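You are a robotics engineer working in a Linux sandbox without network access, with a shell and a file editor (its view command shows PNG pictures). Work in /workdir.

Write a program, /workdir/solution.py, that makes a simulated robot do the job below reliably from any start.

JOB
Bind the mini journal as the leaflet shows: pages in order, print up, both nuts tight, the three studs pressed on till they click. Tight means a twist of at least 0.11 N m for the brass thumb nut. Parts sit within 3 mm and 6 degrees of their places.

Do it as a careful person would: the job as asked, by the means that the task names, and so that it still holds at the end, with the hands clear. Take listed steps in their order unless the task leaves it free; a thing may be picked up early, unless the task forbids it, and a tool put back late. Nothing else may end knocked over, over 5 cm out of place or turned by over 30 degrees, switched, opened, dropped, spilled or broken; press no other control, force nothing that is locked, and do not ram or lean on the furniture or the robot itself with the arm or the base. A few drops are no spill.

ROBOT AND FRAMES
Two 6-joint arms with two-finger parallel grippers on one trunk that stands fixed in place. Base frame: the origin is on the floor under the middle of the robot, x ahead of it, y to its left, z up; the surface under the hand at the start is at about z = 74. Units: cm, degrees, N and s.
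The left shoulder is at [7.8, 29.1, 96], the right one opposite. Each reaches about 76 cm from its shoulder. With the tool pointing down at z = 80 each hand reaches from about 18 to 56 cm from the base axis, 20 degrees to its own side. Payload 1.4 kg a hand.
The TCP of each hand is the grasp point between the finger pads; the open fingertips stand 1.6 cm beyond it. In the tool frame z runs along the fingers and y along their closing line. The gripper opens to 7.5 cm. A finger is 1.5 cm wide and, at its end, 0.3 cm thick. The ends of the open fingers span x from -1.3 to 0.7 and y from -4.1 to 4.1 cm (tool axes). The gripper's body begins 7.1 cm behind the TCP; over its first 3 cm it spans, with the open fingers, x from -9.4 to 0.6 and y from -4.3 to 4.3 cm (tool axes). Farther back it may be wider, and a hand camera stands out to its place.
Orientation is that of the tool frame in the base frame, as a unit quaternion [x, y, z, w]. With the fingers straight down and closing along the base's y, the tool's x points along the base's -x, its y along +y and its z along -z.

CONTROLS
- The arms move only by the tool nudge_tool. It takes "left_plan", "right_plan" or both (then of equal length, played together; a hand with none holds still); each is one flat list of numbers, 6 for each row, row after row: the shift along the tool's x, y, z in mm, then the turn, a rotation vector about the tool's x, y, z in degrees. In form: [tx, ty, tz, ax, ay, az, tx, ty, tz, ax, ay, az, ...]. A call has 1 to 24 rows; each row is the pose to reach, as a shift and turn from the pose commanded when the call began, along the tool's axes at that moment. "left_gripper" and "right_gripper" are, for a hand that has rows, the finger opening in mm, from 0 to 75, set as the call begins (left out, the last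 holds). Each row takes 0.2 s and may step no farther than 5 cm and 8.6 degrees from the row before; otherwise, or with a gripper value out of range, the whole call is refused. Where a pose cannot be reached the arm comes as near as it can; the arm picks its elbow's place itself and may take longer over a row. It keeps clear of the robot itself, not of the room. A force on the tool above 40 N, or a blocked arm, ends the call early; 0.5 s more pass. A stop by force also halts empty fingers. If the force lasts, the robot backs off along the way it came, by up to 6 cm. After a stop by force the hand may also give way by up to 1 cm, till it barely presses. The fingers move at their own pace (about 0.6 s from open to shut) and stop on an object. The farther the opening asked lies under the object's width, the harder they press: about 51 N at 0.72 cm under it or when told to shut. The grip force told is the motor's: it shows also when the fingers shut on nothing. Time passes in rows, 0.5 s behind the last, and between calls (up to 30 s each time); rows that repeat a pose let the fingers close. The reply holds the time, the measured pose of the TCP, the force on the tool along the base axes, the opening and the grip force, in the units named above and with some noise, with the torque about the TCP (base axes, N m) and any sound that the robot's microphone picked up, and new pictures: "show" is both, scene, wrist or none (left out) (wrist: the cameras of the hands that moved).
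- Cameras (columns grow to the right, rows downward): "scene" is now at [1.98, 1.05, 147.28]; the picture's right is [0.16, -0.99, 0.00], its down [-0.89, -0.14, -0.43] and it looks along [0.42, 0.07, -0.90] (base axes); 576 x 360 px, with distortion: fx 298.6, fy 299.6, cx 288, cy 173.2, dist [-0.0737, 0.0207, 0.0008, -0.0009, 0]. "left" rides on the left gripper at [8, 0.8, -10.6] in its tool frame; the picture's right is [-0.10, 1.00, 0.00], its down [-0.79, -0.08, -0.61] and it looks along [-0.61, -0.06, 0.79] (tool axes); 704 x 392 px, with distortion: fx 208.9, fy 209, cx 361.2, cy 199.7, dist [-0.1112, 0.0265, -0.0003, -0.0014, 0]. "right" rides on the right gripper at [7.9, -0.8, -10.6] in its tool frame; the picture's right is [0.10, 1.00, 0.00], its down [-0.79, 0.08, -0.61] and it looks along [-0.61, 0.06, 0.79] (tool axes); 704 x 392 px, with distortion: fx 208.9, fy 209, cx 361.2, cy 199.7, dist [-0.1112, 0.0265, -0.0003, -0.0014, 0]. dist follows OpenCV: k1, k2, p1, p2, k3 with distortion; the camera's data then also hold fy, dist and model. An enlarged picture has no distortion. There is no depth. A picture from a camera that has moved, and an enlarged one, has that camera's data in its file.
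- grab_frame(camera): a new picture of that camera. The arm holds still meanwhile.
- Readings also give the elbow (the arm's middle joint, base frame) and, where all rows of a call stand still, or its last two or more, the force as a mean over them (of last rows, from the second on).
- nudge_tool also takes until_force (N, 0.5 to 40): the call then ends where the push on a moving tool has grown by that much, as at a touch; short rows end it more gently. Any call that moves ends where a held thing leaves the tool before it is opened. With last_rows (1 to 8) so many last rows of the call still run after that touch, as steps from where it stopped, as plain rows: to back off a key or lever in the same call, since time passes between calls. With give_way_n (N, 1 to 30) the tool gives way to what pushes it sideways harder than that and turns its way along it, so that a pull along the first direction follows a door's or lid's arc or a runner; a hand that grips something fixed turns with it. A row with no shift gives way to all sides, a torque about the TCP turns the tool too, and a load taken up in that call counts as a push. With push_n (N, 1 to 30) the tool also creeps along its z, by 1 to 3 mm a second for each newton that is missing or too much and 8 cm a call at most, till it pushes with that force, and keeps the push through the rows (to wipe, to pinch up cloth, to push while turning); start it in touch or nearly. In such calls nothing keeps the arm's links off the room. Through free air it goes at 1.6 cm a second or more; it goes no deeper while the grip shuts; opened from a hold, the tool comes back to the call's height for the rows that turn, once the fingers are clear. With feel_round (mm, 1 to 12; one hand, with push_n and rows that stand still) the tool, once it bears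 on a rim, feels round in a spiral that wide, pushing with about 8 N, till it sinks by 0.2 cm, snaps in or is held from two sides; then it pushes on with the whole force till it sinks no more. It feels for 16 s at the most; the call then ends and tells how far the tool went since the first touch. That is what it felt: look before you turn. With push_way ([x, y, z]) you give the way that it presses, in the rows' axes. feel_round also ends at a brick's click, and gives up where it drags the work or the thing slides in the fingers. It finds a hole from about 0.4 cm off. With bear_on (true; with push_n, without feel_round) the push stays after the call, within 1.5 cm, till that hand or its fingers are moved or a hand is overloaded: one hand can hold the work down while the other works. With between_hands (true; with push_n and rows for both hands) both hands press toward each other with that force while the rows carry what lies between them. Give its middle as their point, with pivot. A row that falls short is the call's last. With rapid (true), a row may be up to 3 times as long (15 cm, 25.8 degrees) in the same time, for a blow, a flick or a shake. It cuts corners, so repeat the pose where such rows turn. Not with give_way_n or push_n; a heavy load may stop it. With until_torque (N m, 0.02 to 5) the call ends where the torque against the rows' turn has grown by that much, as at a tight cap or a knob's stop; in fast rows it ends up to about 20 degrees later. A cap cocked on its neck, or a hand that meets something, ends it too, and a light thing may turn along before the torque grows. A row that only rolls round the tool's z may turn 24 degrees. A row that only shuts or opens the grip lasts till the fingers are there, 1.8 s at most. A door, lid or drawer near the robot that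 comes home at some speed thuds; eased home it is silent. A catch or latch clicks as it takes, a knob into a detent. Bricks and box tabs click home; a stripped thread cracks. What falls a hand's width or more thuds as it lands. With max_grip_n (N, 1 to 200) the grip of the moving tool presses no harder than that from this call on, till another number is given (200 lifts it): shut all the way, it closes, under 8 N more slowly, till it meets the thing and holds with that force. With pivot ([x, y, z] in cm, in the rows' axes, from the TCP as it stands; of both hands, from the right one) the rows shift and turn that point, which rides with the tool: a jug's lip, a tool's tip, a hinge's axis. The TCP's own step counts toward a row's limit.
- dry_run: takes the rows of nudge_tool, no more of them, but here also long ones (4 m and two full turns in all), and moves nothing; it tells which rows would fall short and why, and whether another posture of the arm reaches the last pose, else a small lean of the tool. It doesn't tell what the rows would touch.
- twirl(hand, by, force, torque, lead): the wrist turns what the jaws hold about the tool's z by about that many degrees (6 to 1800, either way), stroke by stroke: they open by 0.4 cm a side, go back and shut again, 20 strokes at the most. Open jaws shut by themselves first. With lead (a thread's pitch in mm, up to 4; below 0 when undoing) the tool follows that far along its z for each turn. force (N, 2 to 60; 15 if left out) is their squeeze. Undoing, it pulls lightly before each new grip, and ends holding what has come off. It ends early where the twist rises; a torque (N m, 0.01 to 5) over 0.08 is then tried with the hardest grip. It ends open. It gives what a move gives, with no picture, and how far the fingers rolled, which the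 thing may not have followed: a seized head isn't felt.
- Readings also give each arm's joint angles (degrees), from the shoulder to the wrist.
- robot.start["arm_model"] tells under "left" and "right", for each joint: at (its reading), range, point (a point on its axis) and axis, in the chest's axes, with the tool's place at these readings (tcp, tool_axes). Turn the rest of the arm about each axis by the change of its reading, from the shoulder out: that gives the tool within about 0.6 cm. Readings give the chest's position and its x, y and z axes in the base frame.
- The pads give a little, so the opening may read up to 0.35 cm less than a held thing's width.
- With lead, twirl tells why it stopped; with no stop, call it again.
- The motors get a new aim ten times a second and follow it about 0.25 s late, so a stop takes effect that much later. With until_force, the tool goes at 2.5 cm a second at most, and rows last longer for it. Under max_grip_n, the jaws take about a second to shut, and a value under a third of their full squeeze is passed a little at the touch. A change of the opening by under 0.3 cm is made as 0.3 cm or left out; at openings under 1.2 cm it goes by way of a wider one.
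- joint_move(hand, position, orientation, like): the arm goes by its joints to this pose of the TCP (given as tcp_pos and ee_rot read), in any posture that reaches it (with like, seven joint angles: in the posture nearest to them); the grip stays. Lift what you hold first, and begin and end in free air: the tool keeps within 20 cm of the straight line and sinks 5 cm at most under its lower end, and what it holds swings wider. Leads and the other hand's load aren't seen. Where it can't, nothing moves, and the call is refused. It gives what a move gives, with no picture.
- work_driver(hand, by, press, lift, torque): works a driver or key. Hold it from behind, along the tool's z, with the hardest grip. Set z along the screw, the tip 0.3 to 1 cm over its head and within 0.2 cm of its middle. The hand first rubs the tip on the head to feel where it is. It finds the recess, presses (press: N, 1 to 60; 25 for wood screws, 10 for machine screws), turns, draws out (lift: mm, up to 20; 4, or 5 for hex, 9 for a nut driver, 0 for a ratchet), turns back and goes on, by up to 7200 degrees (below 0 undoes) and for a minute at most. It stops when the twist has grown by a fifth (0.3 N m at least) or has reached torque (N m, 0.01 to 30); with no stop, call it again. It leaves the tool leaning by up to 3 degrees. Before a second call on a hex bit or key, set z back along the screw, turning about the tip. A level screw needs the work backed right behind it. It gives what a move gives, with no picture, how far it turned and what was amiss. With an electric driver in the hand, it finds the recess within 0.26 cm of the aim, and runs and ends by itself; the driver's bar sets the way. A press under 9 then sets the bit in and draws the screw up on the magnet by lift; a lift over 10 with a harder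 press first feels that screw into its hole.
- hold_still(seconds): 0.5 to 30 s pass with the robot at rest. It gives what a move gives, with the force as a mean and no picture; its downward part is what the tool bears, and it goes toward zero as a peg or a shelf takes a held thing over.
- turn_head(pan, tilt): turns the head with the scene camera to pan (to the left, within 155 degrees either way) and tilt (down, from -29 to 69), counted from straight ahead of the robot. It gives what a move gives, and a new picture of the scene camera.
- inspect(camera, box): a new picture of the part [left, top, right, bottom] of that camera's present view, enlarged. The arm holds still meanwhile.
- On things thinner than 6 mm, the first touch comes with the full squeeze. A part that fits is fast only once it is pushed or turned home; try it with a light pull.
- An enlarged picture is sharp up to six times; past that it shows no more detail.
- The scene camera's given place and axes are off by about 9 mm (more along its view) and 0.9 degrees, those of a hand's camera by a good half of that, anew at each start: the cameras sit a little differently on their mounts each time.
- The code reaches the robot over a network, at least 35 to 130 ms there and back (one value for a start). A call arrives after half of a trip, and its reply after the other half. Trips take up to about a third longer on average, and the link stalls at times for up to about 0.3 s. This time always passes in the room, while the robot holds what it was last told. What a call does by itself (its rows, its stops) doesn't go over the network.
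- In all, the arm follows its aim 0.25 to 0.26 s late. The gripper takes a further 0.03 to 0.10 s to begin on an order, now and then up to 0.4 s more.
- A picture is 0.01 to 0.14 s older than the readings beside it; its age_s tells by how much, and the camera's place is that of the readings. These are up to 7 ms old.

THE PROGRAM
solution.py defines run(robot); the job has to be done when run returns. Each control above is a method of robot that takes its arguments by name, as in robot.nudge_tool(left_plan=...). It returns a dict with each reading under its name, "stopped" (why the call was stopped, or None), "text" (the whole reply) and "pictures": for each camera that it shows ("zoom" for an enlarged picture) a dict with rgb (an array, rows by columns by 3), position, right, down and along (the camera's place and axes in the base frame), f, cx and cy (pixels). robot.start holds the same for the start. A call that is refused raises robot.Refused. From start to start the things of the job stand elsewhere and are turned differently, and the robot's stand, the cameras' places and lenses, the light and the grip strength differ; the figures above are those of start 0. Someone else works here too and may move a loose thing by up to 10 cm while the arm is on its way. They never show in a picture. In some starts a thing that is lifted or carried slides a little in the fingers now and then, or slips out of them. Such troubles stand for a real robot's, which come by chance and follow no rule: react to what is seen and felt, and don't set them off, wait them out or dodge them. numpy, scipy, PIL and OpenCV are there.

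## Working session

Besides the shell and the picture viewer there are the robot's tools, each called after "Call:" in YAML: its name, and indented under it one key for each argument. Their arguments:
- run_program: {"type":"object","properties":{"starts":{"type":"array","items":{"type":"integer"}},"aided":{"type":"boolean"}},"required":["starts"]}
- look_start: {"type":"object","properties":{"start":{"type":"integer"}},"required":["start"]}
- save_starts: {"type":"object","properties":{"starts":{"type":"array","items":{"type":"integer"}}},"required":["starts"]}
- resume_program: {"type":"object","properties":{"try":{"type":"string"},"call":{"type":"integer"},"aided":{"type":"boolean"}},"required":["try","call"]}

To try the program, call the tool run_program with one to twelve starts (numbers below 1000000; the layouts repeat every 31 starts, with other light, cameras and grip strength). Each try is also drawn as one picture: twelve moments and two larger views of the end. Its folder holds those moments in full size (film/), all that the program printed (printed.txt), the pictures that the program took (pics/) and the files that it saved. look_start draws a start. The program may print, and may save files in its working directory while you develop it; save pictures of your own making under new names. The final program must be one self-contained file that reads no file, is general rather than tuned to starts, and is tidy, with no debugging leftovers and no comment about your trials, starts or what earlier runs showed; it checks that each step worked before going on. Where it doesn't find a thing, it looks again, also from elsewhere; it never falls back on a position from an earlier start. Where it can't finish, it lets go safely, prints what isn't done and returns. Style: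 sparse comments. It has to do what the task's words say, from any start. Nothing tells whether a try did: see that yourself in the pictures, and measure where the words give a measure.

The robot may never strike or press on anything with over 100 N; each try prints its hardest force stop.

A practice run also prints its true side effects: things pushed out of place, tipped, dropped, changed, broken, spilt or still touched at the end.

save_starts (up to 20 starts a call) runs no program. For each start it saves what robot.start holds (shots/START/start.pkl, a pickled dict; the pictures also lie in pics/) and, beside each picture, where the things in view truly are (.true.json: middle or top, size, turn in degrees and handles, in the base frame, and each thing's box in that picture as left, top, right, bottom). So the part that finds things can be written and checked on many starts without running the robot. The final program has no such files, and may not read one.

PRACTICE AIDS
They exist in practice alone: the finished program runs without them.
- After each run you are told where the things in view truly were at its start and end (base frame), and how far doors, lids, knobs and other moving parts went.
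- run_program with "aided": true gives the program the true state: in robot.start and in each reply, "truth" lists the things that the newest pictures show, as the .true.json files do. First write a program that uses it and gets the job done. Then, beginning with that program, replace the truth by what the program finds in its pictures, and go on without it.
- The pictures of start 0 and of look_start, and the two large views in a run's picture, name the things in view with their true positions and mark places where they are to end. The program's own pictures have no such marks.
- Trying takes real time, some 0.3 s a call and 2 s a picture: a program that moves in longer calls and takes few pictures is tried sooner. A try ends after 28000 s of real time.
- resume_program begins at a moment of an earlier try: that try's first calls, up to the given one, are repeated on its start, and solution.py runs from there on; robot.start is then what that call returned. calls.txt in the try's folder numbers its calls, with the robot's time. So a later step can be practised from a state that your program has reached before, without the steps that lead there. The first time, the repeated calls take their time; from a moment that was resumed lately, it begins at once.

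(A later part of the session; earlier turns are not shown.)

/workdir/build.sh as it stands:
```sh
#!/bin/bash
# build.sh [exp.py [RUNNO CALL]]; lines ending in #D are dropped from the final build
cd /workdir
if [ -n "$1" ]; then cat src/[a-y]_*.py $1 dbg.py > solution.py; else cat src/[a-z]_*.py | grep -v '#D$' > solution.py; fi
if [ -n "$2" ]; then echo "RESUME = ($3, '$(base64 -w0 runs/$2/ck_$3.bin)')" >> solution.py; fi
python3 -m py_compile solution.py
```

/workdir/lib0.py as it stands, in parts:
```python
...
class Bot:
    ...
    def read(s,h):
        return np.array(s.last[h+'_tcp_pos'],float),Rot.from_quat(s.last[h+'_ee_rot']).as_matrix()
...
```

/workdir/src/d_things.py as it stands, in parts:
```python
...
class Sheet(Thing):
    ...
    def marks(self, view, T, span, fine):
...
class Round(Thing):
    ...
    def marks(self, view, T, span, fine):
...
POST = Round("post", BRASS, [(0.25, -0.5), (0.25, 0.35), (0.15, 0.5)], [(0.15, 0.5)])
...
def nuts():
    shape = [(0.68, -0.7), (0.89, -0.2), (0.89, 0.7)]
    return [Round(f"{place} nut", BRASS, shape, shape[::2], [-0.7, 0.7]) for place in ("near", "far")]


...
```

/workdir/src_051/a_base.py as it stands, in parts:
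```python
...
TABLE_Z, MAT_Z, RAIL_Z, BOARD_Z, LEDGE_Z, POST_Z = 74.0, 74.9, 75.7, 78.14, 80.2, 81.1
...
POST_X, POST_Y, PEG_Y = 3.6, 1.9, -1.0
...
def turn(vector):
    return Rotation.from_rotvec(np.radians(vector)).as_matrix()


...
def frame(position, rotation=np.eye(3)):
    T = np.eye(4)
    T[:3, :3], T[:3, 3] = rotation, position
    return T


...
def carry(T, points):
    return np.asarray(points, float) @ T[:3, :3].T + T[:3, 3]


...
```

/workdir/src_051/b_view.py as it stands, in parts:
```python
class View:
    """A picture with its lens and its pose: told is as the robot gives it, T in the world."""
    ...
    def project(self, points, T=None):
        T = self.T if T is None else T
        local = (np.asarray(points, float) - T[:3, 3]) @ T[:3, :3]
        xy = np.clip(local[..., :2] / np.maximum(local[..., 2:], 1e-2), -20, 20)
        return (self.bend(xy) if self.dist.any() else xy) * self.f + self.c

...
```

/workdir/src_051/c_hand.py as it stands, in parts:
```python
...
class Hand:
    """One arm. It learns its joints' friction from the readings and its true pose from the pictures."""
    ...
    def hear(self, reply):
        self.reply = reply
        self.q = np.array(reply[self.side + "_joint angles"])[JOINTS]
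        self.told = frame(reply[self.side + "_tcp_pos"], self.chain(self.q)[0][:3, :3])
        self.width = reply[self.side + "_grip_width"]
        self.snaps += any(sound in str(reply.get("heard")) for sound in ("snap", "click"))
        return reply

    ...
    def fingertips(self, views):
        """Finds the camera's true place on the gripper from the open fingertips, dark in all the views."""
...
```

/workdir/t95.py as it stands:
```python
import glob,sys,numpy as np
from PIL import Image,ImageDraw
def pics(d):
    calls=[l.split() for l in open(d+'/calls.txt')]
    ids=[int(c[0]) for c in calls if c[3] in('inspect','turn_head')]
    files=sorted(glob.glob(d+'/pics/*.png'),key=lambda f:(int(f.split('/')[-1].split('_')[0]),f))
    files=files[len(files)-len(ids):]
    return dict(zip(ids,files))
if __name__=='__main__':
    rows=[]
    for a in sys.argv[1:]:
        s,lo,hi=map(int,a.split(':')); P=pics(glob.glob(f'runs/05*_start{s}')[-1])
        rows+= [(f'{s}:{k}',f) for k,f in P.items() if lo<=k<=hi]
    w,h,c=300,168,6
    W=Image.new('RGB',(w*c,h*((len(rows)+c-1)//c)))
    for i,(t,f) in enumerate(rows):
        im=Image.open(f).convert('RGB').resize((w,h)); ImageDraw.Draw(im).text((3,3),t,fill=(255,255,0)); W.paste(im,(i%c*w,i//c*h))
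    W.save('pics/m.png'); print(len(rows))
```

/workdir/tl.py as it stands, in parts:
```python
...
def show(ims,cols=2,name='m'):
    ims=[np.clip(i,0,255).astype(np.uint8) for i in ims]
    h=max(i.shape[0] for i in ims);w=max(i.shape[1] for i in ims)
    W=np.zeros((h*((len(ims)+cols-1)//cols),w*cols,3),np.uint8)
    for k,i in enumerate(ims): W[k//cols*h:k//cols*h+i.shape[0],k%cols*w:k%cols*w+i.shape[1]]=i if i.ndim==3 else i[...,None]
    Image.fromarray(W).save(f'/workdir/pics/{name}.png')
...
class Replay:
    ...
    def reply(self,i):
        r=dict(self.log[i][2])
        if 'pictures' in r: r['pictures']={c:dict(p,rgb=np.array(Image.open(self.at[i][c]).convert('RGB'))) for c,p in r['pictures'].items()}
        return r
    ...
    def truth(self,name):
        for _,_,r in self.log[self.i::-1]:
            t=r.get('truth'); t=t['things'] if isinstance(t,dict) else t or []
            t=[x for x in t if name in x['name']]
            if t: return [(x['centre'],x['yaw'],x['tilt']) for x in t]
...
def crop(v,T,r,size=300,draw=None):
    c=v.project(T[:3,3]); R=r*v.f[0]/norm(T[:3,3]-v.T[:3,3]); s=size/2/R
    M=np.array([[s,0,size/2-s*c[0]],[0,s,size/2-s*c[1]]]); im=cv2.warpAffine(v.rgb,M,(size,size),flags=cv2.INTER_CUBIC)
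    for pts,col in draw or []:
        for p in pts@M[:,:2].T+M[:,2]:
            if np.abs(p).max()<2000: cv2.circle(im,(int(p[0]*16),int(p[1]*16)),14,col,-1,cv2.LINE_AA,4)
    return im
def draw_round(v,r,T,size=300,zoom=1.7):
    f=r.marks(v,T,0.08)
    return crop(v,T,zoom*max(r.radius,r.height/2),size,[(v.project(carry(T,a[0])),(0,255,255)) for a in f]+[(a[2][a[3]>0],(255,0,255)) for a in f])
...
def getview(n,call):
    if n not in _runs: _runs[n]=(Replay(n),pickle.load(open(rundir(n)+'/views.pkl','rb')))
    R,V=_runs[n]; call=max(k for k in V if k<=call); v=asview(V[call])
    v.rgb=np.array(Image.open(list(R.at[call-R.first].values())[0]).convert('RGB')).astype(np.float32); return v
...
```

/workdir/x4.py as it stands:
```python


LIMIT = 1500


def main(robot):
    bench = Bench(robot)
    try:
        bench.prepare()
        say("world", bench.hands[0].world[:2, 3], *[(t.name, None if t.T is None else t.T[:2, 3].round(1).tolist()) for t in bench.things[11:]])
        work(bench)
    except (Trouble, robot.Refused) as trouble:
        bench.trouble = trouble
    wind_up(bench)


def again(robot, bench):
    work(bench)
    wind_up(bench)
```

View /workdir/pics/m.png

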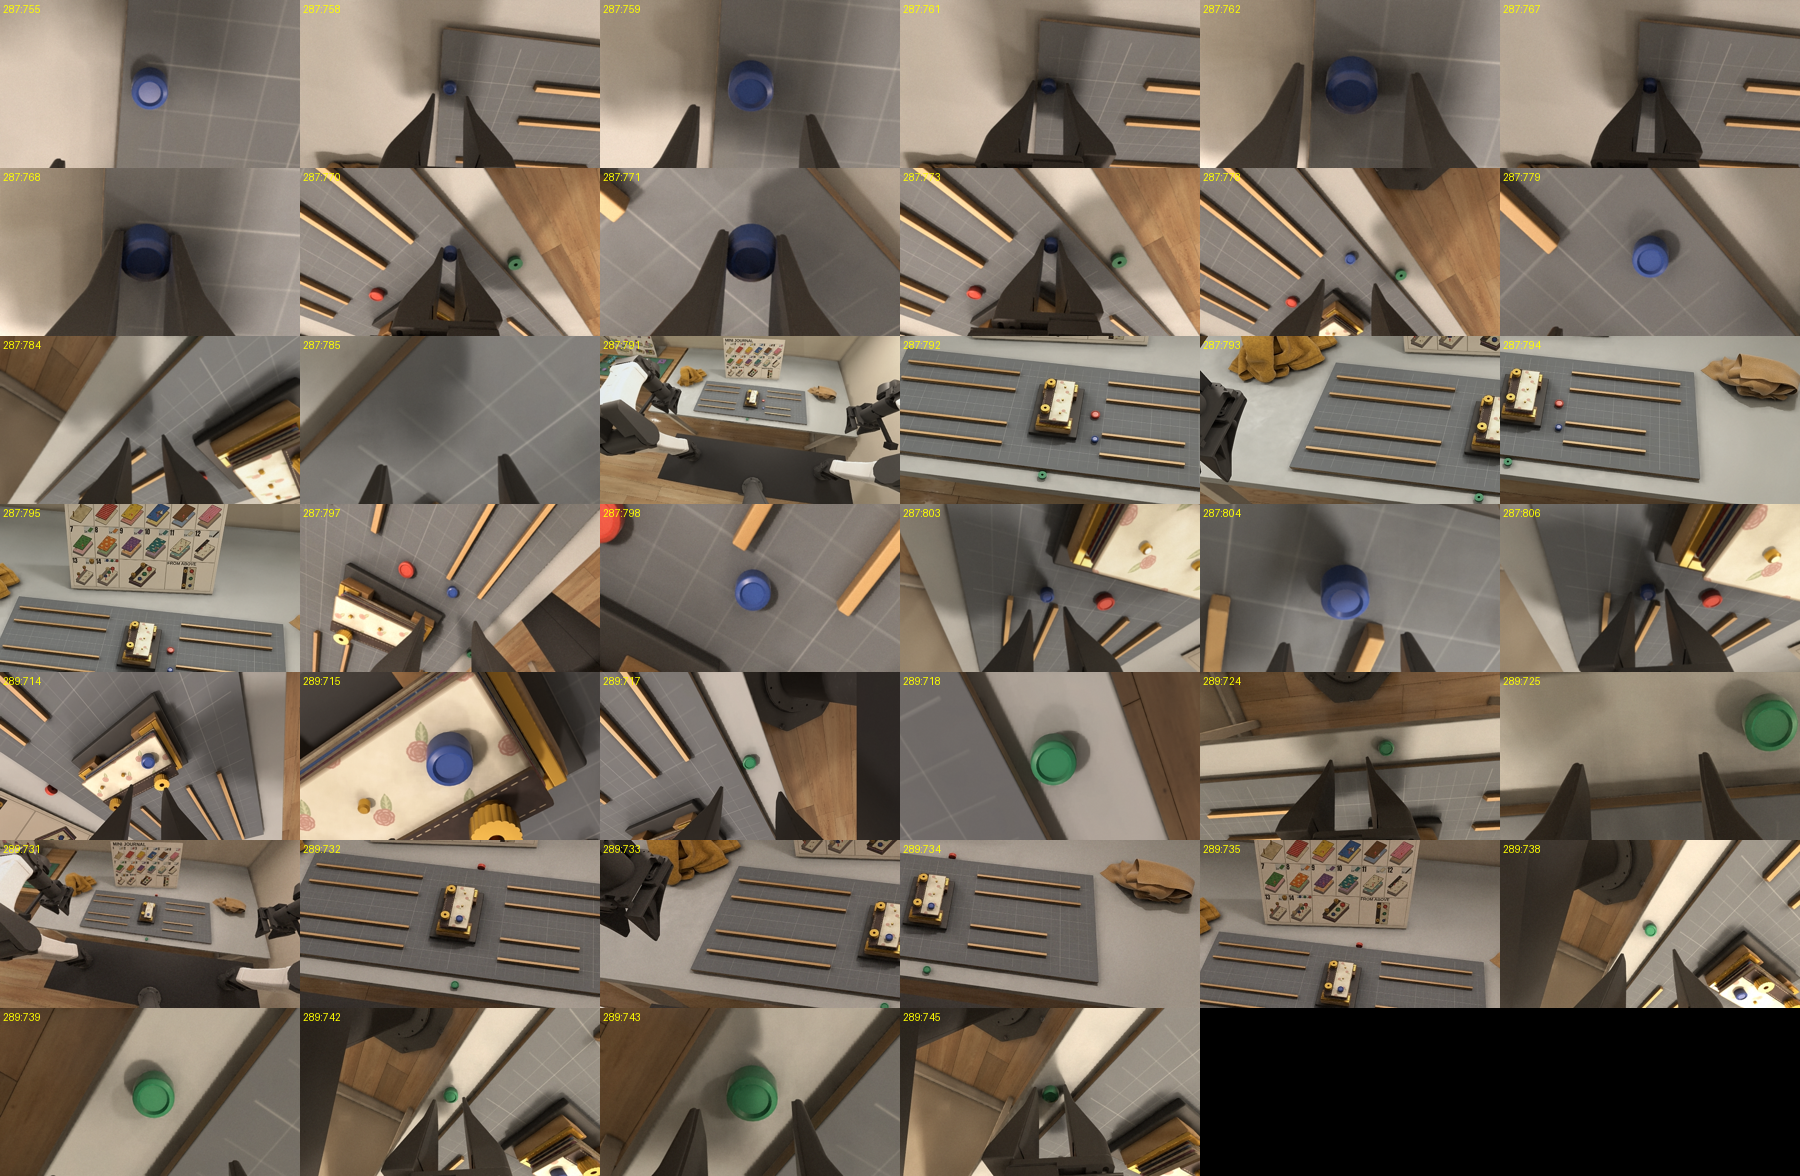

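```bash
cd /workdir && ./build.sh x4.py
```

```text
(no output)
```

Call:
run_program:
  starts: [293,294,295,298,300,303,305,307]
  aided: true

```text
start 293: the program ran to its end; ended at 1195 s after 732 calls; force stops 0; side effects: none; picture: runs/053_start293/film.png
truly, at the start (base frame, cm): red page middle [35.0, 36.5, 75.8], turned -90.0 degrees; yellow page middle [50.0, -0.4, 75.8], turned -90.0 degrees; blue page middle [50.0, 45.5, 75.8], turned -90.0 degrees; brown page middle [35.0, -9.4, 75.8], turned -90.0 degrees; pink page middle [50.0, 27.5, 75.8], turned -90.0 degrees; green page middle [35.0, 45.6, 75.8], turned -90.0 degrees; orange page middle [35.0, -0.5, 75.8], turned -90.0 degrees; purple page middle [50.0, 36.6, 75.8], turned -90.0 degrees; teal page middle [35.0, 27.5, 75.8], turned -90.0 degrees; rose-printed cover middle [50.0, -9.5, 76.0], turned -90.0 degrees; dark spine strip middle [50.0, -18.0, 75.8], turned -90.0 degrees; red cover stud middle [26.3, 10.7, 74.4], turned 22.0 degrees; green cover stud middle [58.8, 2.3, 74.4], turned 98.0 degrees; blue cover stud middle [59.0, -16.5, 74.4], turned 23.0 degrees; brass thumb nut middle [59.8, 9.4, 74.7], turned -38.0 degrees; brass thumb nut middle [30.3, 21.0, 75.6], turned -40.0 degrees
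truly, at the end (base frame, cm): red page middle [42.5, 13.6, 78.2], turned -91.0 degrees; yellow page middle [42.5, 13.7, 78.4], turned -91.0 degrees; blue page middle [42.6, 13.6, 78.5], turned -90.0 degrees; brown page middle [42.6, 13.7, 78.8], turned -90.0 degrees; pink page middle [42.5, 13.6, 79.0], turned -90.0 degrees; green page middle [42.5, 13.7, 79.1], turned -90.0 degrees; orange page middle [42.6, 13.7, 79.3], turned -90.0 degrees; purple page middle [42.5, 13.7, 79.5], turned -90.0 degrees; teal page middle [42.5, 13.6, 79.6], turned -90.0 degrees; rose-printed cover middle [42.5, 13.6, 80.0], turned -90.0 degrees; dark spine strip middle [42.5, 15.5, 80.0], turned -90.0 degrees; red cover stud middle [46.1, 12.6, 80.4], turned -16.0 degrees; green cover stud middle [42.5, 12.6, 80.4], turned 77.0 degrees; blue cover stud middle [38.9, 12.6, 80.4], turned 70.0 degrees; brass thumb nut middle [46.2, 15.5, 80.8], turned -106.0 degrees; brass thumb nut middle [39.0, 15.5, 80.8], turned -117.0 degrees
The journal is bound.

start 294: the program ran to its end; ended at 1270 s after 716 calls; force stops 0; side effects: none; picture: runs/053_start294/film.png
truly, at the start (base frame, cm): red page middle [40.0, 31.5, 75.8], turned -90.0 degrees; yellow page middle [55.0, -5.4, 75.8], turned -90.0 degrees; blue page middle [55.0, 40.5, 75.8], turned -90.0 degrees; brown page middle [40.0, -14.4, 75.8], turned -90.0 degrees; pink page middle [55.0, 22.5, 75.8], turned -90.0 degrees; green page middle [40.0, 40.6, 75.8], turned -90.0 degrees; orange page middle [40.0, -5.5, 75.8], turned -90.0 degrees; purple page middle [55.0, 31.6, 75.8], turned -90.0 degrees; teal page middle [40.0, 22.5, 75.8], turned -90.0 degrees; rose-printed cover middle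 [55.0, -14.5, 76.0], turned -90.0 degrees; dark spine strip middle [55.0, -23.0, 75.8], turned -90.0 degrees; red cover stud middle [58.3, 10.6, 75.3], turned 87.0 degrees; green cover stud middle [57.1, 15.6, 75.3], turned 120.0 degrees; blue cover stud middle [31.6, -20.6, 74.4], turned -142.0 degrees; brass thumb nut middle [56.4, 0.7, 75.6], turned 28.0 degrees; brass thumb nut middle [49.4, 0.8, 75.6], turned 134.0 degrees
truly, at the end (base frame, cm): red page middle [47.5, 8.6, 78.2], turned -91.0 degrees; blue page middle [47.5, 8.6, 78.5], turned -91.0 degrees; brown page middle [47.5, 8.6, 78.8], turned -91.0 degrees; pink page middle [47.5, 8.6, 79.0], turned -91.0 degrees; green page middle [47.5, 8.7, 79.1], turned -91.0 degrees; orange page middle [47.5, 8.6, 79.3], turned -91.0 degrees; purple page middle [47.5, 8.6, 79.5], turned -91.0 degrees; teal page middle [47.5, 8.6, 79.6], turned -91.0 degrees; rose-printed cover middle [47.5, 8.5, 80.0], turned -91.0 degrees; dark spine strip middle [47.5, 10.4, 80.0], turned -91.0 degrees; red cover stud middle [51.1, 7.5, 80.4], turned 50.0 degrees; green cover stud middle [47.5, 7.5, 80.4], turned 111.0 degrees; blue cover stud middle [43.9, 7.6, 80.4], turned -90.0 degrees; brass thumb nut middle [51.2, 10.4, 80.8], turned -42.0 degrees; brass thumb nut middle [44.0, 10.5, 80.8], turned -167.0 degrees; brown muslin middle [61.0, -43.3, 76.6], its own corners [[58.9, -43.8, 74.1], [62.5, -51.0, 74.8], [58.3, -37.4, 79.5], [64.2, -31.4, 74.1]], 13% lying open
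The journal is bound.

start 295: the program ran to its end; ended at 1368 s after 855 calls; force stops 0; side effects: none; picture: runs/053_start295/film.png
truly, at the start (base frame, cm): red page middle [35.0, 21.5, 75.8], turned -90.0 degrees; yellow page middle [50.0, -15.4, 75.8], turned -90.0 degrees; blue page middle [50.0, 30.5, 75.8], turned -90.0 degrees; brown page middle [35.0, -24.5, 75.8], turned -90.0 degrees; pink page middle [50.0, 12.5, 75.8], turned -90.0 degrees; green page middle [35.0, 30.6, 75.8], turned -90.0 degrees; orange page middle [35.0, -15.5, 75.8], turned -90.0 degrees; purple page middle [50.0, 21.6, 75.8], turned -90.0 degrees; teal page middle [35.0, 12.5, 75.8], turned -90.0 degrees; rose-printed cover middle [50.0, -24.5, 76.0], turned -90.0 degrees; dark spine strip middle [50.0, -33.0, 75.8], turned -90.0 degrees; red cover stud middle [26.0, -12.3, 74.4], turned -34.0 degrees; green cover stud middle [38.3, 5.8, 75.3], turned -10.0 degrees; blue cover stud middle [25.6, -26.0, 74.4], turned 123.0 degrees; brass thumb nut middle [46.7, -9.5, 75.6], turned 105.0 degrees; brass thumb nut middle [56.9, -9.2, 75.6], turned -56.0 degrees
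truly, at the end (base frame, cm): red page middle [42.4, -1.5, 78.2], turned -90.0 degrees; yellow page middle [42.5, -1.4, 78.4], turned -90.0 degrees; blue page middle [42.5, -1.5, 78.5], turned -90.0 degrees; brown page middle [42.4, -1.4, 78.8], turned -90.0 degrees; pink page middle [42.5, -1.5, 79.0], turned -91.0 degrees; green page middle [42.4, -1.4, 79.1], turned -91.0 degrees; orange page middle [42.4, -1.4, 79.3], turned -91.0 degrees; purple page middle [42.4, -1.3, 79.5], turned -90.0 degrees; teal page middle [42.4, -1.5, 79.6], turned -90.0 degrees; rose-printed cover middle [42.4, -1.5, 80.0], turned -90.0 degrees; dark spine strip middle [42.4, 0.5, 80.0], turned -91.0 degrees; red cover stud middle [46.0, -2.5, 80.4], turned 84.0 degrees; green cover stud middle [42.4, -2.5, 80.4], turned -106.0 degrees; blue cover stud middle [38.8, -2.5, 80.4], turned 111.0 degrees; brass thumb nut middle [46.0, 0.4, 80.8], turned 116.0 degrees; brass thumb nut middle [31.3, -0.9, 75.7], turned 99.0 degrees
Not done: near nut (the near nut isn't where it was expected).

start 298: the program ran to its end; ended at 1331 s after 770 calls; force stops 0; side effects: none; picture: runs/053_start298/film.png
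truly, at the start (base frame, cm): red page middle [35.0, 16.5, 75.8], turned -90.0 degrees; yellow page middle [50.0, -20.4, 75.8], turned -90.0 degrees; blue page middle [50.0, 25.5, 75.8], turned -90.0 degrees; brown page middle [35.0, -29.5, 75.8], turned -90.0 degrees; pink page middle [50.0, 7.5, 75.8], turned -90.0 degrees; green page middle [35.0, 25.6, 75.8], turned -90.0 degrees; orange page middle [35.0, -20.5, 75.8], turned -90.0 degrees; purple page middle [50.0, 16.6, 75.8], turned -90.0 degrees; teal page middle [35.0, 7.5, 75.8], turned -90.0 degrees; rose-printed cover middle [50.0, -29.5, 76.0], turned -90.0 degrees; dark spine strip middle [50.0, -38.0, 75.8], turned -90.0 degrees; red cover stud middle [30.2, -7.9, 75.3], turned 104.0 degrees; green cover stud middle [28.7, -12.1, 75.3], turned -49.0 degrees; blue cover stud middle [55.9, -42.4, 75.3], turned -56.0 degrees; brass thumb nut middle [52.3, -10.8, 75.6], turned 28.0 degrees; brass thumb nut middle [59.2, -26.0, 74.7], turned -25.0 degrees
truly, at the end (base frame, cm): red page middle [42.5, -6.5, 78.2], turned -91.0 degrees; yellow page middle [42.4, -6.5, 78.4], turned -91.0 degrees; blue page middle [42.4, -6.5, 78.5], turned -91.0 degrees; brown page middle [42.4, -6.5, 78.8], turned -91.0 degrees; pink page middle [42.5, -6.5, 79.0], turned -91.0 degrees; green page middle [42.5, -6.4, 79.1], turned -91.0 degrees; orange page middle [42.5, -6.4, 79.3], turned -91.0 degrees; purple page middle [42.5, -6.4, 79.5], turned -91.0 degrees; teal page middle [42.4, -6.5, 79.6], turned -91.0 degrees; rose-printed cover middle [42.4, -6.5, 80.0], turned -91.0 degrees; dark spine strip middle [42.4, -4.6, 80.0], turned -91.0 degrees; red cover stud middle [46.0, -7.5, 80.4], turned 135.0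 degrees; green cover stud middle [42.4, -7.5, 80.4], turned -57.0 degrees; blue cover stud middle [38.8, -7.4, 80.4], turned -71.0 degrees; brass thumb nut middle [46.1, -4.6, 80.8], turned -83.0 degrees; brass thumb nut middle [38.9, -4.6, 80.8], turned -53.0 degrees
The journal is bound.

start 300: the program ran to its end; ended at 1333 s after 792 calls; force stops 0; side effects: none; picture: runs/053_start300/film.png
truly, at the start (base frame, cm): red page middle [40.0, 36.5, 75.8], turned -90.0 degrees; yellow page middle [55.0, -0.4, 75.8], turned -90.0 degrees; blue page middle [55.0, 45.5, 75.8], turned -90.0 degrees; brown page middle [40.0, -9.4, 75.8], turned -90.0 degrees; pink page middle [55.0, 27.5, 75.8], turned -90.0 degrees; green page middle [40.0, 45.6, 75.8], turned -90.0 degrees; orange page middle [40.0, -0.5, 75.8], turned -90.0 degrees; purple page middle [55.0, 36.6, 75.8], turned -90.0 degrees; teal page middle [40.0, 27.5, 75.8], turned -90.0 degrees; rose-printed cover middle [55.0, -9.5, 76.0], turned -90.0 degrees; dark spine strip middle [55.0, -18.0, 75.8], turned -90.0 degrees; red cover stud middle [31.3, -2.6, 74.4], turned -19.0 degrees; blue cover stud middle [34.3, -18.8, 75.3], turned 46.0 degrees; brass thumb nut middle [33.9, 4.8, 75.6], turned -71.0 degrees; brass thumb nut middle [46.2, 5.9, 75.6], turned -120.0 degrees; journal back board middle [47.5, 13.5, 79.5], turned -90.0 degrees
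truly, at the end (base frame, cm): red page middle [47.5, 13.6, 78.2], turned -90.0 degrees; yellow page middle [47.5, 13.7, 78.4], turned -90.0 degrees; blue page middle [47.4, 13.6, 78.5], turned -90.0 degrees; brown page middle [47.5, 13.6, 78.8], turned -90.0 degrees; pink page middle [47.5, 13.6, 79.0], turned -90.0 degrees; green page middle [47.5, 13.7, 79.1], turned -90.0 degrees; orange page middle [47.4, 13.6, 79.3], turned -90.0 degrees; purple page middle [47.5, 13.6, 79.5], turned -90.0 degrees; teal page middle [47.5, 13.5, 79.6], turned -90.0 degrees; rose-printed cover middle [47.5, 13.5, 80.0], turned -90.0 degrees; dark spine strip middle [47.5, 15.4, 80.0], turned -90.0 degrees; red cover stud middle [51.1, 12.5, 80.4], turned -111.0 degrees; green cover stud middle [47.5, 12.5, 80.4], turned 61.0 degrees; blue cover stud middle [43.9, 12.6, 80.4], turned 141.0 degrees; brass thumb nut middle [51.1, 15.4, 80.8], turned 161.0 degrees; brass thumb nut middle [43.9, 15.4, 80.8], turned -115.0 degrees
The journal is bound.

start 303: the program ran to its end; ended at 1258 s after 725 calls; force stops 0; side effects: none; picture: runs/053_start303/film.png
truly, at the start (base frame, cm): red page middle [35.0, 31.5, 75.8], turned -90.0 degrees; yellow page middle [50.0, -5.4, 75.8], turned -90.0 degrees; blue page middle [50.0, 40.5, 75.8], turned -90.0 degrees; brown page middle [35.0, -14.4, 75.8], turned -90.0 degrees; pink page middle [50.0, 22.5, 75.8], turned -90.0 degrees; green page middle [35.0, 40.6, 75.8], turned -90.0 degrees; orange page middle [35.0, -5.5, 75.8], turned -90.0 degrees; purple page middle [50.0, 31.6, 75.8], turned -90.0 degrees; teal page middle [35.0, 22.5, 75.8], turned -90.0 degrees; rose-printed cover middle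 [50.0, -14.5, 76.0], turned -90.0 degrees; dark spine strip middle [50.0, -23.0, 75.8], turned -90.0 degrees; red cover stud middle [30.5, 3.1, 75.3], turned -180.0 degrees; green cover stud middle [26.4, 7.1, 74.4], turned -166.0 degrees; brass thumb nut middle [27.6, 15.3, 75.6], turned 106.0 degrees; brass thumb nut middle [60.0, 13.9, 74.7], turned -28.0 degrees; journal back board middle [42.5, 8.5, 79.5], turned -90.0 degrees
truly, at the end (base frame, cm): red page middle [42.5, 8.5, 78.2], turned -91.0 degrees; yellow page middle [42.4, 8.6, 78.4], turned -91.0 degrees; blue page middle [42.5, 8.5, 78.5], turned -91.0 degrees; brown page middle [42.5, 8.5, 78.8], turned -91.0 degrees; pink page middle [42.4, 8.5, 79.0], turned -91.0 degrees; green page middle [42.5, 8.6, 79.1], turned -91.0 degrees; orange page middle [42.5, 8.5, 79.3], turned -91.0 degrees; purple page middle [42.5, 8.6, 79.5], turned -91.0 degrees; teal page middle [42.4, 8.5, 79.6], turned -91.0 degrees; rose-printed cover middle [42.4, 8.5, 80.0], turned -91.0 degrees; dark spine strip middle [42.5, 10.4, 80.0], turned -91.0 degrees; red cover stud middle [46.0, 7.5, 80.4], turned 131.0 degrees; green cover stud middle [42.4, 7.5, 80.4], turned 71.0 degrees; blue cover stud middle [38.8, 7.5, 80.4], turned 171.0 degrees; brass thumb nut middle [46.1, 10.4, 80.8], turned 69.0 degrees; brass thumb nut middle [38.9, 10.4, 80.8], turned -93.0 degrees
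The journal is bound.

start 305: the program ran to its end; ended at 1227 s after 710 calls; force stops 0; side effects: none; picture: runs/053_start305/film.png
truly, at the start (base frame, cm): red page middle [35.0, 36.5, 75.8], turned -90.0 degrees; yellow page middle [50.0, -0.4, 75.8], turned -90.0 degrees; blue page middle [50.0, 45.5, 75.8], turned -90.0 degrees; brown page middle [35.0, -9.4, 75.8], turned -90.0 degrees; pink page middle [50.0, 27.5, 75.8], turned -90.0 degrees; green page middle [35.0, 45.6, 75.8], turned -90.0 degrees; orange page middle [35.0, -0.5, 75.8], turned -90.0 degrees; purple page middle [50.0, 36.6, 75.8], turned -90.0 degrees; teal page middle [35.0, 27.5, 75.8], turned -90.0 degrees; rose-printed cover middle [50.0, -9.5, 76.0], turned -90.0 degrees; dark spine strip middle [50.0, -18.0, 75.8], turned -90.0 degrees; red cover stud middle [26.2, 0.4, 74.4], turned 73.0 degrees; green cover stud middle [25.9, 10.6, 74.4], turned 98.0 degrees; brass thumb nut middle [52.2, 19.7, 75.6], turned -46.0 degrees; brass thumb nut middle [57.3, 9.6, 75.6], turned 59.0 degrees; journal back board middle [42.5, 13.5, 79.5], turned -90.0 degrees
truly, at the end (base frame, cm): red page middle [42.5, 13.5, 78.2], turned -91.0 degrees; yellow page middle [42.4, 13.6, 78.4], turned -91.0 degrees; blue page middle [42.5, 13.5, 78.5], turned -91.0 degrees; brown page middle [42.4, 13.5, 78.8], turned -91.0 degrees; pink page middle [42.4, 13.5, 79.0], turned -91.0 degrees; green page middle [42.4, 13.6, 79.1], turned -91.0 degrees; orange page middle [42.4, 13.5, 79.3], turned -91.0 degrees; purple page middle [42.5, 13.6, 79.5], turned -91.0 degrees; teal page middle [42.4, 13.5, 79.6], turned -91.0 degrees; rose-printed cover middle [42.4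, 13.5, 80.0], turned -91.0 degrees; dark spine strip middle [42.5, 15.4, 80.0], turned -91.0 degrees; red cover stud middle [46.0, 12.4, 80.4], turned -168.0 degrees; green cover stud middle [42.4, 12.5, 80.4], turned 133.0 degrees; blue cover stud middle [38.8, 12.6, 80.4], turned -67.0 degrees; brass thumb nut middle [38.9, 15.4, 80.8], turned -178.0 degrees; brass thumb nut middle [46.1, 15.4, 80.8], turned -6.0 degrees
The journal is bound.

start 307: the program ran to its end; ended at 72 s after 24 calls; force stops 0; side effects: none; picture: runs/053_start307/film.png
truly, at the start (base frame, cm): red page middle [30.0, 31.5, 75.8], turned -90.0 degrees; yellow page middle [45.0, -5.4, 75.8], turned -90.0 degrees; blue page middle [45.0, 40.5, 75.8], turned -90.0 degrees; brown page middle [30.0, -14.4, 75.8], turned -90.0 degrees; pink page middle [45.0, 22.5, 75.8], turned -90.0 degrees; green page middle [30.0, 40.6, 75.8], turned -90.0 degrees; orange page middle [30.0, -5.5, 75.8], turned -90.0 degrees; purple page middle [45.0, 31.6, 75.8], turned -90.0 degrees; teal page middle [30.0, 22.5, 75.8], turned -90.0 degrees; rose-printed cover middle [45.0, -14.5, 76.0], turned -90.0 degrees; dark spine strip middle [45.0, -23.0, 75.8], turned -90.0 degrees; red cover stud middle [25.1, 14.8, 75.3], turned 97.0 degrees; green cover stud middle [51.5, 0.3, 75.3], turned -119.0 degrees; blue cover stud middle [22.6, -23.4, 75.3], turned 116.0 degrees; brass thumb nut middle [47.3, 8.5, 75.6], turned -176.0 degrees; brass thumb nut middle [23.0, 6.8, 75.6], turned -81.0 degrees
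truly, at the end (base frame, cm): red page middle [30.0, 31.5, 75.8], turned -90.0 degrees; yellow page middle [45.0, -5.4, 75.8], turned -90.0 degrees; blue page middle [45.0, 40.5, 75.8], turned -90.0 degrees; brown page middle [30.0, -14.4, 75.8], turned -90.0 degrees; pink page middle [45.0, 22.5, 75.8], turned -90.0 degrees; green page middle [30.0, 40.6, 75.8], turned -90.0 degrees; orange page middle [30.0, -5.5, 75.8], turned -90.0 degrees; purple page middle [45.0, 31.6, 75.8], turned -90.0 degrees; teal page middle [30.0, 22.5, 75.8], turned -90.0 degrees; rose-printed cover middle [45.0, -14.5, 76.0], turned -90.0 degrees; dark spine strip middle [45.0, -23.0, 75.8], turned -90.0 degrees; red cover stud middle [25.1, 14.8, 75.3], turned 97.0 degrees; green cover stud middle [51.5, 0.3, 75.3], turned -119.0 degrees; blue cover stud middle [22.6, -23.4, 75.3], turned 116.0 degrees; brass thumb nut middle [47.3, 8.5, 75.6], turned -176.0 degrees; brass thumb nut middle [23.0, 6.8, 75.6], turned -81.0 degrees
Not done: red page, yellow page, blue page, brown page, pink page, green page, orange page, purple page, teal page, cover, spine strip, near nut, far nut, blue stud, green stud, red stud (the right hand can't find its place over the mat).
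```

```bash
cd /workdir; cp final_051.py solution.py; cut -c1-220 runs/053_start307/dbg.txt; cat runs/053_start307/calls.txt | tr '\n' ';'; echo; sed -n '/DONE spine/,/== far nut/p' runs/053_start295/dbg.txt | cut -c1-200 | head -90
```

```text
[9 13]    leaflet [23.4   7.76] -11.0
[16 56] posts [-3.62  1.9 ] [3.6  1.88] 0.3 0.12 76
[18 59] calibrate <run_path>.Trouble: the fingertips don't fit the camera

[20 62] calibrate <run_path>.Trouble: the fingertips don't fit the camera

[22 65] calibrate <run_path>.Trouble: the fingertips don't fit the camera

1 4.7 s nudge_tool;2 5.5 s joint_move;3 10.9 s nudge_tool;4 11.8 s joint_move;5 13.0 s turn_head;6 13.9 s inspect;7 14.8 s inspect;8 15.4 s inspect;9 15.9 s inspect;10 46.1 s inspect;11 51.5 s nudge_tool;12 52.9 s nudge_tool;13 53.0 s inspect;14 53.2 s inspect;15 56.2 s nudge_tool;16 56.3 s inspect;17 59.2 s nudge_tool;18 59.4 s inspect;19 62.3 s nudge_tool;20 62.4 s inspect;21 64.7 s nudge_tool;22 64.8 s inspect;23 70.4 s nudge_tool;24 72.0 s nudge_tool;
[353 524] DONE spine strip
[353 524] CHECKPOINT 353
[356 528]    lies [14.41 -7.66 75.6 ] tilt 0.0 54.46 [2.92, 1.9, 1.74] 0.85 True 42 [([46.7, -9.5, 75.6], 105.0, 0), ([56.9, -9.2, 75.6], -55.0, 0)]
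[356 528] == near nut -0.07 right lean 0 yaw 140 cost 1.93 then None 0 None 1.78 1.6 bank 0
[361 549]    still [0.02 0.02 0.  ] 0.73 49
[364 551]    between [ 0.01 -0.03 -0.  ] 0.77 45
[366 554]    settled [-0.   -0.05 -0.    0.18  0.49 -0.16] 41.3
[369 558]    grounded [-3.7, -1.9, -0.2]
[371 558]    watch [14.11 -7.57 75.61] slip [-0.27  0.16  0.22  1.38 -5.5   0.7 ] 0.48 46
[375 565]    watch [-3.46  1.95 83.45] slip [ 0.01 -0.01  0.   -0.04  0.02  0.01] 0.45 107
[376 565]    pin [-3.68  1.87 80.6 ] [-0.06 -0.08] 0.7
[378 565]    watch [-3.47  1.94 83.47] slip [ 0.   -0.   -0.   -0.03  0.    0.01] 0.53 107
[378 565]    line [ 3.03  4.9   0.1  -3.96  0.11 -0.22  0.01] 66.8
[381 567]    watch [-3.51  1.87 82.13] slip [-0.    0.    0.    0.01  0.03  0.01] 0.43 99
[381 567]    line [-1.56  1.27 -0.    0.08  0.01  0.02  0.01] 70.9
[384 568]    watch [-3.63  1.98 82.16] slip [-0.   -0.    0.    0.02  0.04  0.01] 0.45 103
[384 568]    line [ 0.7  -0.51  0.01 -0.03  0.02 -0.03  0.12] 70.9
[389 573]    watch [-3.73  1.9  81.4 ] slip [ 0.   -0.   -0.    0.04  0.04  0.01] 0.52 109
[389 573]    dip [-0.06  0.03 -0.4 ] 0.74 [0.6, 0.9, 1.1]
[393 583] == strokes left 14.0 150.0
[398 590] TROUBLE the near nut isn't where it was expected
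[408 601]    leaflet [22.77 -6.  ] 4.0
[408 601]    spot near nut 0.85 [-4.77  1.5  80.66]
[412 612] TROUBLE the near nut isn't where it was expected
[422 625]    leaflet [22.77 -6.  ] 4.0
[422 625]    spot near nut 0.39 [ 3.64  2.25 80.66]
[424 634]    sweep 13 -5 0.22 [ 3.12  1.89 80.66]
[426 637]    sweep 13 5 0.41 [15.99 41.04 74.7 ]
[428 640]    sweep 0 0 0.34 [ 3.62  2.42 80.66]
[430 644]    sweep -12 0 0.24 [-4.75  1.51 80.66]
[432 648]    sweep 5 -24 0.25 [ 16.1  -40.77  74.7 ]
[435 658]    sweep 5 24 0.18 [ 9.95 11.35 75.6 ]
[438 662] TROUBLE the near nut isn't where it was expected
[447 672]    leaflet [22.77 -6.  ] 4.0
[447 672]    spot near nut 0.36 [ 3.64  2.4  80.66]
[449 682]    sweep 13 -5 0.22 [ 3.12  1.89 80.66]
[451 684]    sweep 13 5 0.42 [15.99 40.88 74.7 ]
[453 688]    sweep 0 0 0.32 [ 3.62  2.42 80.66]
[455 691]    sweep -12 0 0.24 [-4.75  1.52 80.66]
[457 696]    sweep 5 -24 0.29 [ 16.11 -40.77  74.7 ]
[460 705]    sweep 5 24 0.18 [ 9.95 11.5  75.6 ]
[463 710] TROUBLE the near nut isn't where it was expected
[472 720]    leaflet [22.77 -6.  ] 4.0
[472 720]    spot near nut 0.39 [ 3.49  2.4  80.66]
[474 730]    sweep 13 -5 0.22 [ 3.12  1.89 80.66]
[476 732]    sweep 13 5 0.39 [16.   41.04 74.7 ]
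[478 736]    sweep 0 0 0.33 [ 3.62  2.42 80.66]
[480 739]    sweep -12 0 0.24 [-4.75  1.52 80.66]
[482 744]    sweep 5 -24 0.24 [ 4.57 -6.62 75.6 ]
[485 753]    sweep 5 24 0.17 [ 9.95 11.35 75.6 ]
[488 759] TROUBLE the near nut isn't where it was expected
[497 769]    leaflet [22.77 -6.  ] 4.0
[497 769]    spot near nut 0.4 [ 3.64  2.25 80.66]
[499 781]    sweep 13 -5 0.21 [ 3.12  1.89 80.66]
[501 784]    sweep 13 5 0.37 [16.   41.04 74.7 ]
[503 787]    sweep 0 0 0.33 [ 3.62  2.42 80.66]
[505 791]    sweep -12 0 0.25 [-4.76  1.52 80.66]
[507 796]    sweep 5 -24 0.29 [ 16.1  -40.77  74.7 ]
[510 805]    sweep 5 24 0.18 [ 9.95 11.5  75.6 ]
[513 811] TROUBLE the near nut isn't where it was expected
[522 823]    leaflet [22.77 -6.  ] 4.0
[522 823]    spot near nut 0.32 [ 6.79  2.9  75.6 ]
[524 834]    sweep 13 -5 0.21 [ 6.37 -2.38 75.6 ]
[526 837]    sweep 13 5 0.42 [16.   41.04 74.7 ]
[528 840]    sweep 0 0 0.24 [-4.84  1.51 80.66]
[530 844]    sweep -12 0 0.24 [-4.75  1.52 80.66]
[532 848]    sweep 5 -24 0.27 [ 16.11 -40.77  74.7 ]
[535 858]    sweep 5 24 0.17 [ 9.95 11.5  75.6 ]
[538 863] TROUBLE the near nut isn't where it was expected
[541 867] CHECKPOINT 541
[545 877]    lies [ 4.24 -7.97 75.6 ] tilt 0.01 161.22 [2.62, 1.46, 1.3] 0.68 True 80 [([46.7, -9.5, 75.6], 105.0, 0), ([37.6, -0.2, 80.9], 111.0, 90)]
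[545 877] == far nut -1.04 right lean 10 yaw 330 cost 0.96 then None 0 None 1.78 1.6 bank 0
```

```bash
cd /workdir && python3 t95.py 307:0:30
```

```text
12
```

View /workdir/pics/m.png

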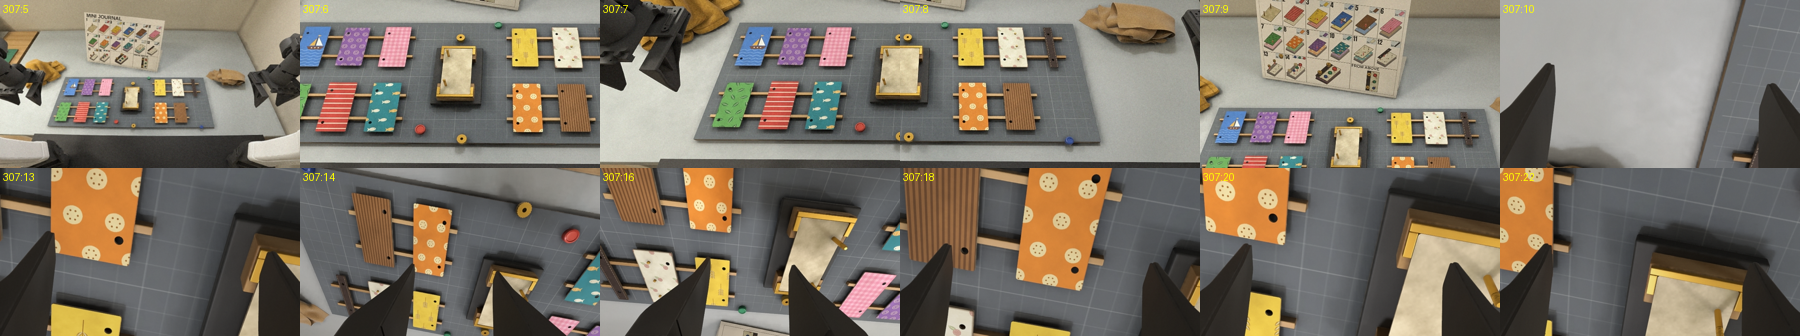

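```bash
cd /workdir && cat > t96.py <<'EOF'
exec(open('tl.py').read())
v=getview('53_307',16); im=np.ascontiguousarray(v.rgb.copy())
ims=[]
for x in (-3.6,3.6):
    T=frame([x,POST_Y,POST_Z-0.5]); ims.append(draw_round(v,POST,T,392,4))
R=Replay('53_307'); h=Hand(R,'right'); print(h.told_mount[:3,3])
vs=[View(R.reply(i)['pictures']['zoom']) for i in (10,13)]
h.hear(R.reply(12)); h.fingertips(vs); print(h.mount[:3,3], v.T[:3,3])
show([im,np.hstack(ims)],2)
EOF
python3 t96.py; cp pics/m.png pics/m2.png; python3 t95.py 295:362:412
```

```text
24Traceback (most recent call last):
  File "/workdir/t96.py", line 5, in <module>
    T=frame([x,POST_Y,POST_Z-0.5]); ims.append(draw_round(v,POST,T,392,4))
                                               ~~~~~~~~~~^^^^^^^^^^^^^^^^
  File "<string>", line 64, in draw_round
TypeError: Round.marks() missing 1 required positional argument: 'fine'
```

View /workdir/pics/m2.png

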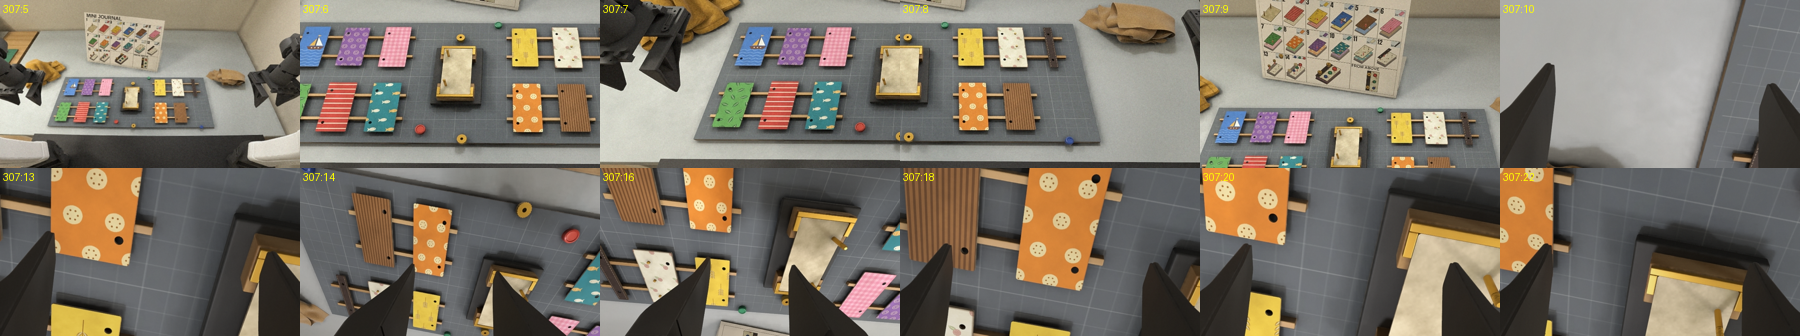

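View /workdir/pics/m.png

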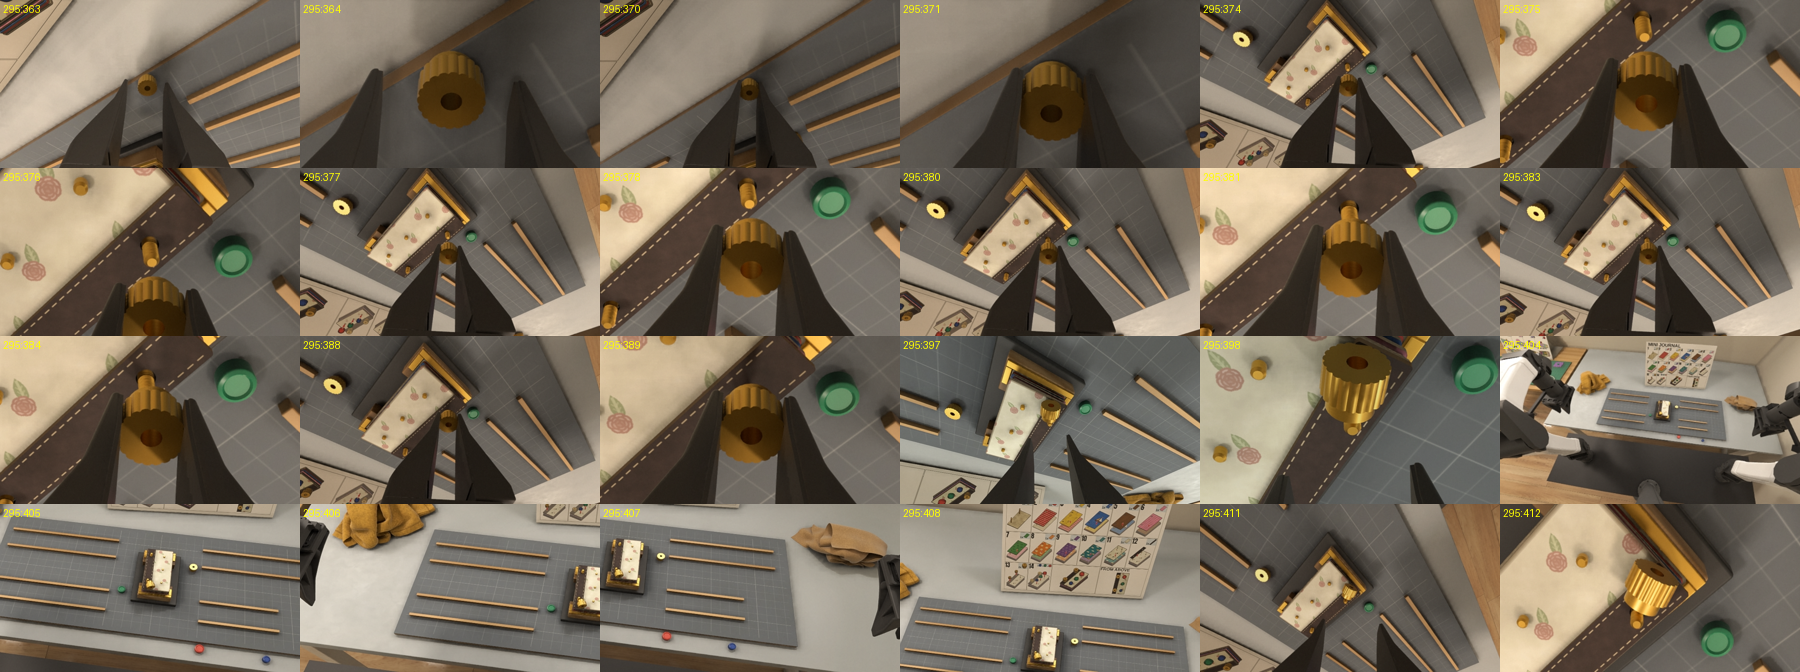

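```bash
cd /workdir && cat > t96.py <<'EOF'
exec(open('tl.py').read())
def ov(v,r,T,size=330,zoom=2.0):
    p,_,e,out,found,w=r.marks(v,T,6,True)
    return crop(v,T,zoom*max(r.radius,r.height/2),size,[(v.project(carry(T,p)),(0,255,255)),(found[w>0],(255,0,255))])
if __name__=='__main__':
    v=getview('53_307',16); ims=[cv2.resize(v.rgb,(592,330))[:,200:530]]
    for x in (-3.6,3.6):
        T=frame([x,POST_Y,POST_Z-0.5]); ims.append(ov(v,POST,T,330,5))
    R=Replay('53_307'); h=Hand(R,'right'); print(h.told_mount[:3,3])
    vs=[View(R.reply(i)['pictures']['zoom']) for i in (10,13)]
    h.hear(R.reply(12)); h.fingertips(vs); print(h.mount[:3,3], v.T[:3,3])
    n=nuts()[0]; R=Replay('53_295')
    for c in (364,366,369,371,375,384,389,398,412): R.i=c; print(c,R.truth('nut'))
    ims.append(ov(getview('53_295',364),n,frame([14.43,-7.68,75.6])))
    ims.append(ov(getview('53_295',371),n,frame([14.11,-7.57,75.61])))
    ims.append(ov(getview('53_295',371),n,frame([14.41,-7.68,75.6])))
    ims.append(ov(getview('53_295',375),n,frame([-3.46,1.95,83.45])))
    ims.append(ov(getview('53_295',384),n,frame([-3.63,1.98,82.16])))
    ims.append(ov(getview('53_295',389),n,frame([-3.73,1.9,81.4])))
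    ims.append(ov(getview('53_295',412),n,frame([-4.8,1.4,80.9],turn([0,0,201])@turn([0,90,0]))))
    show(ims,5)
EOF
python3 t96.py
```

```text
[  7.95  -0.94 -10.68]
[  7.11  -1.18 -10.14] [-9.41  0.38 96.29]
364 [([46.7, -9.5, 75.6], 105.0, 0), ([56.9, -9.2, 75.6], -55.0, 0)]
366 [([46.7, -9.5, 75.6], 105.0, 0), ([56.9, -9.2, 75.6], -55.0, 0)]
369 [([46.7, -9.5, 75.6], 105.0, 0), ([56.8, -9.2, 76.0], -60.0, 1)]
371 [([46.7, -9.5, 75.6], 105.0, 0), ([56.8, -9.2, 76.0], -60.0, 1)]
375 [([46.7, -9.5, 75.6], 105.0, 0), ([38.9, 0.2, 83.9], -159.0, 5)]
384 [([46.7, -9.5, 75.6], 105.0, 0), ([38.7, 0.2, 82.5], -160.0, 6)]
389 [([46.7, -9.5, 75.6], 105.0, 0), ([38.6, 0.2, 81.8], -160.0, 5)]
398 [([46.7, -9.5, 75.6], 105.0, 0), ([37.6, -0.2, 80.9], 111.0, 90)]
412 [([46.7, -9.5, 75.6], 105.0, 0), ([37.6, -0.2, 80.9], 111.0, 90)]
```

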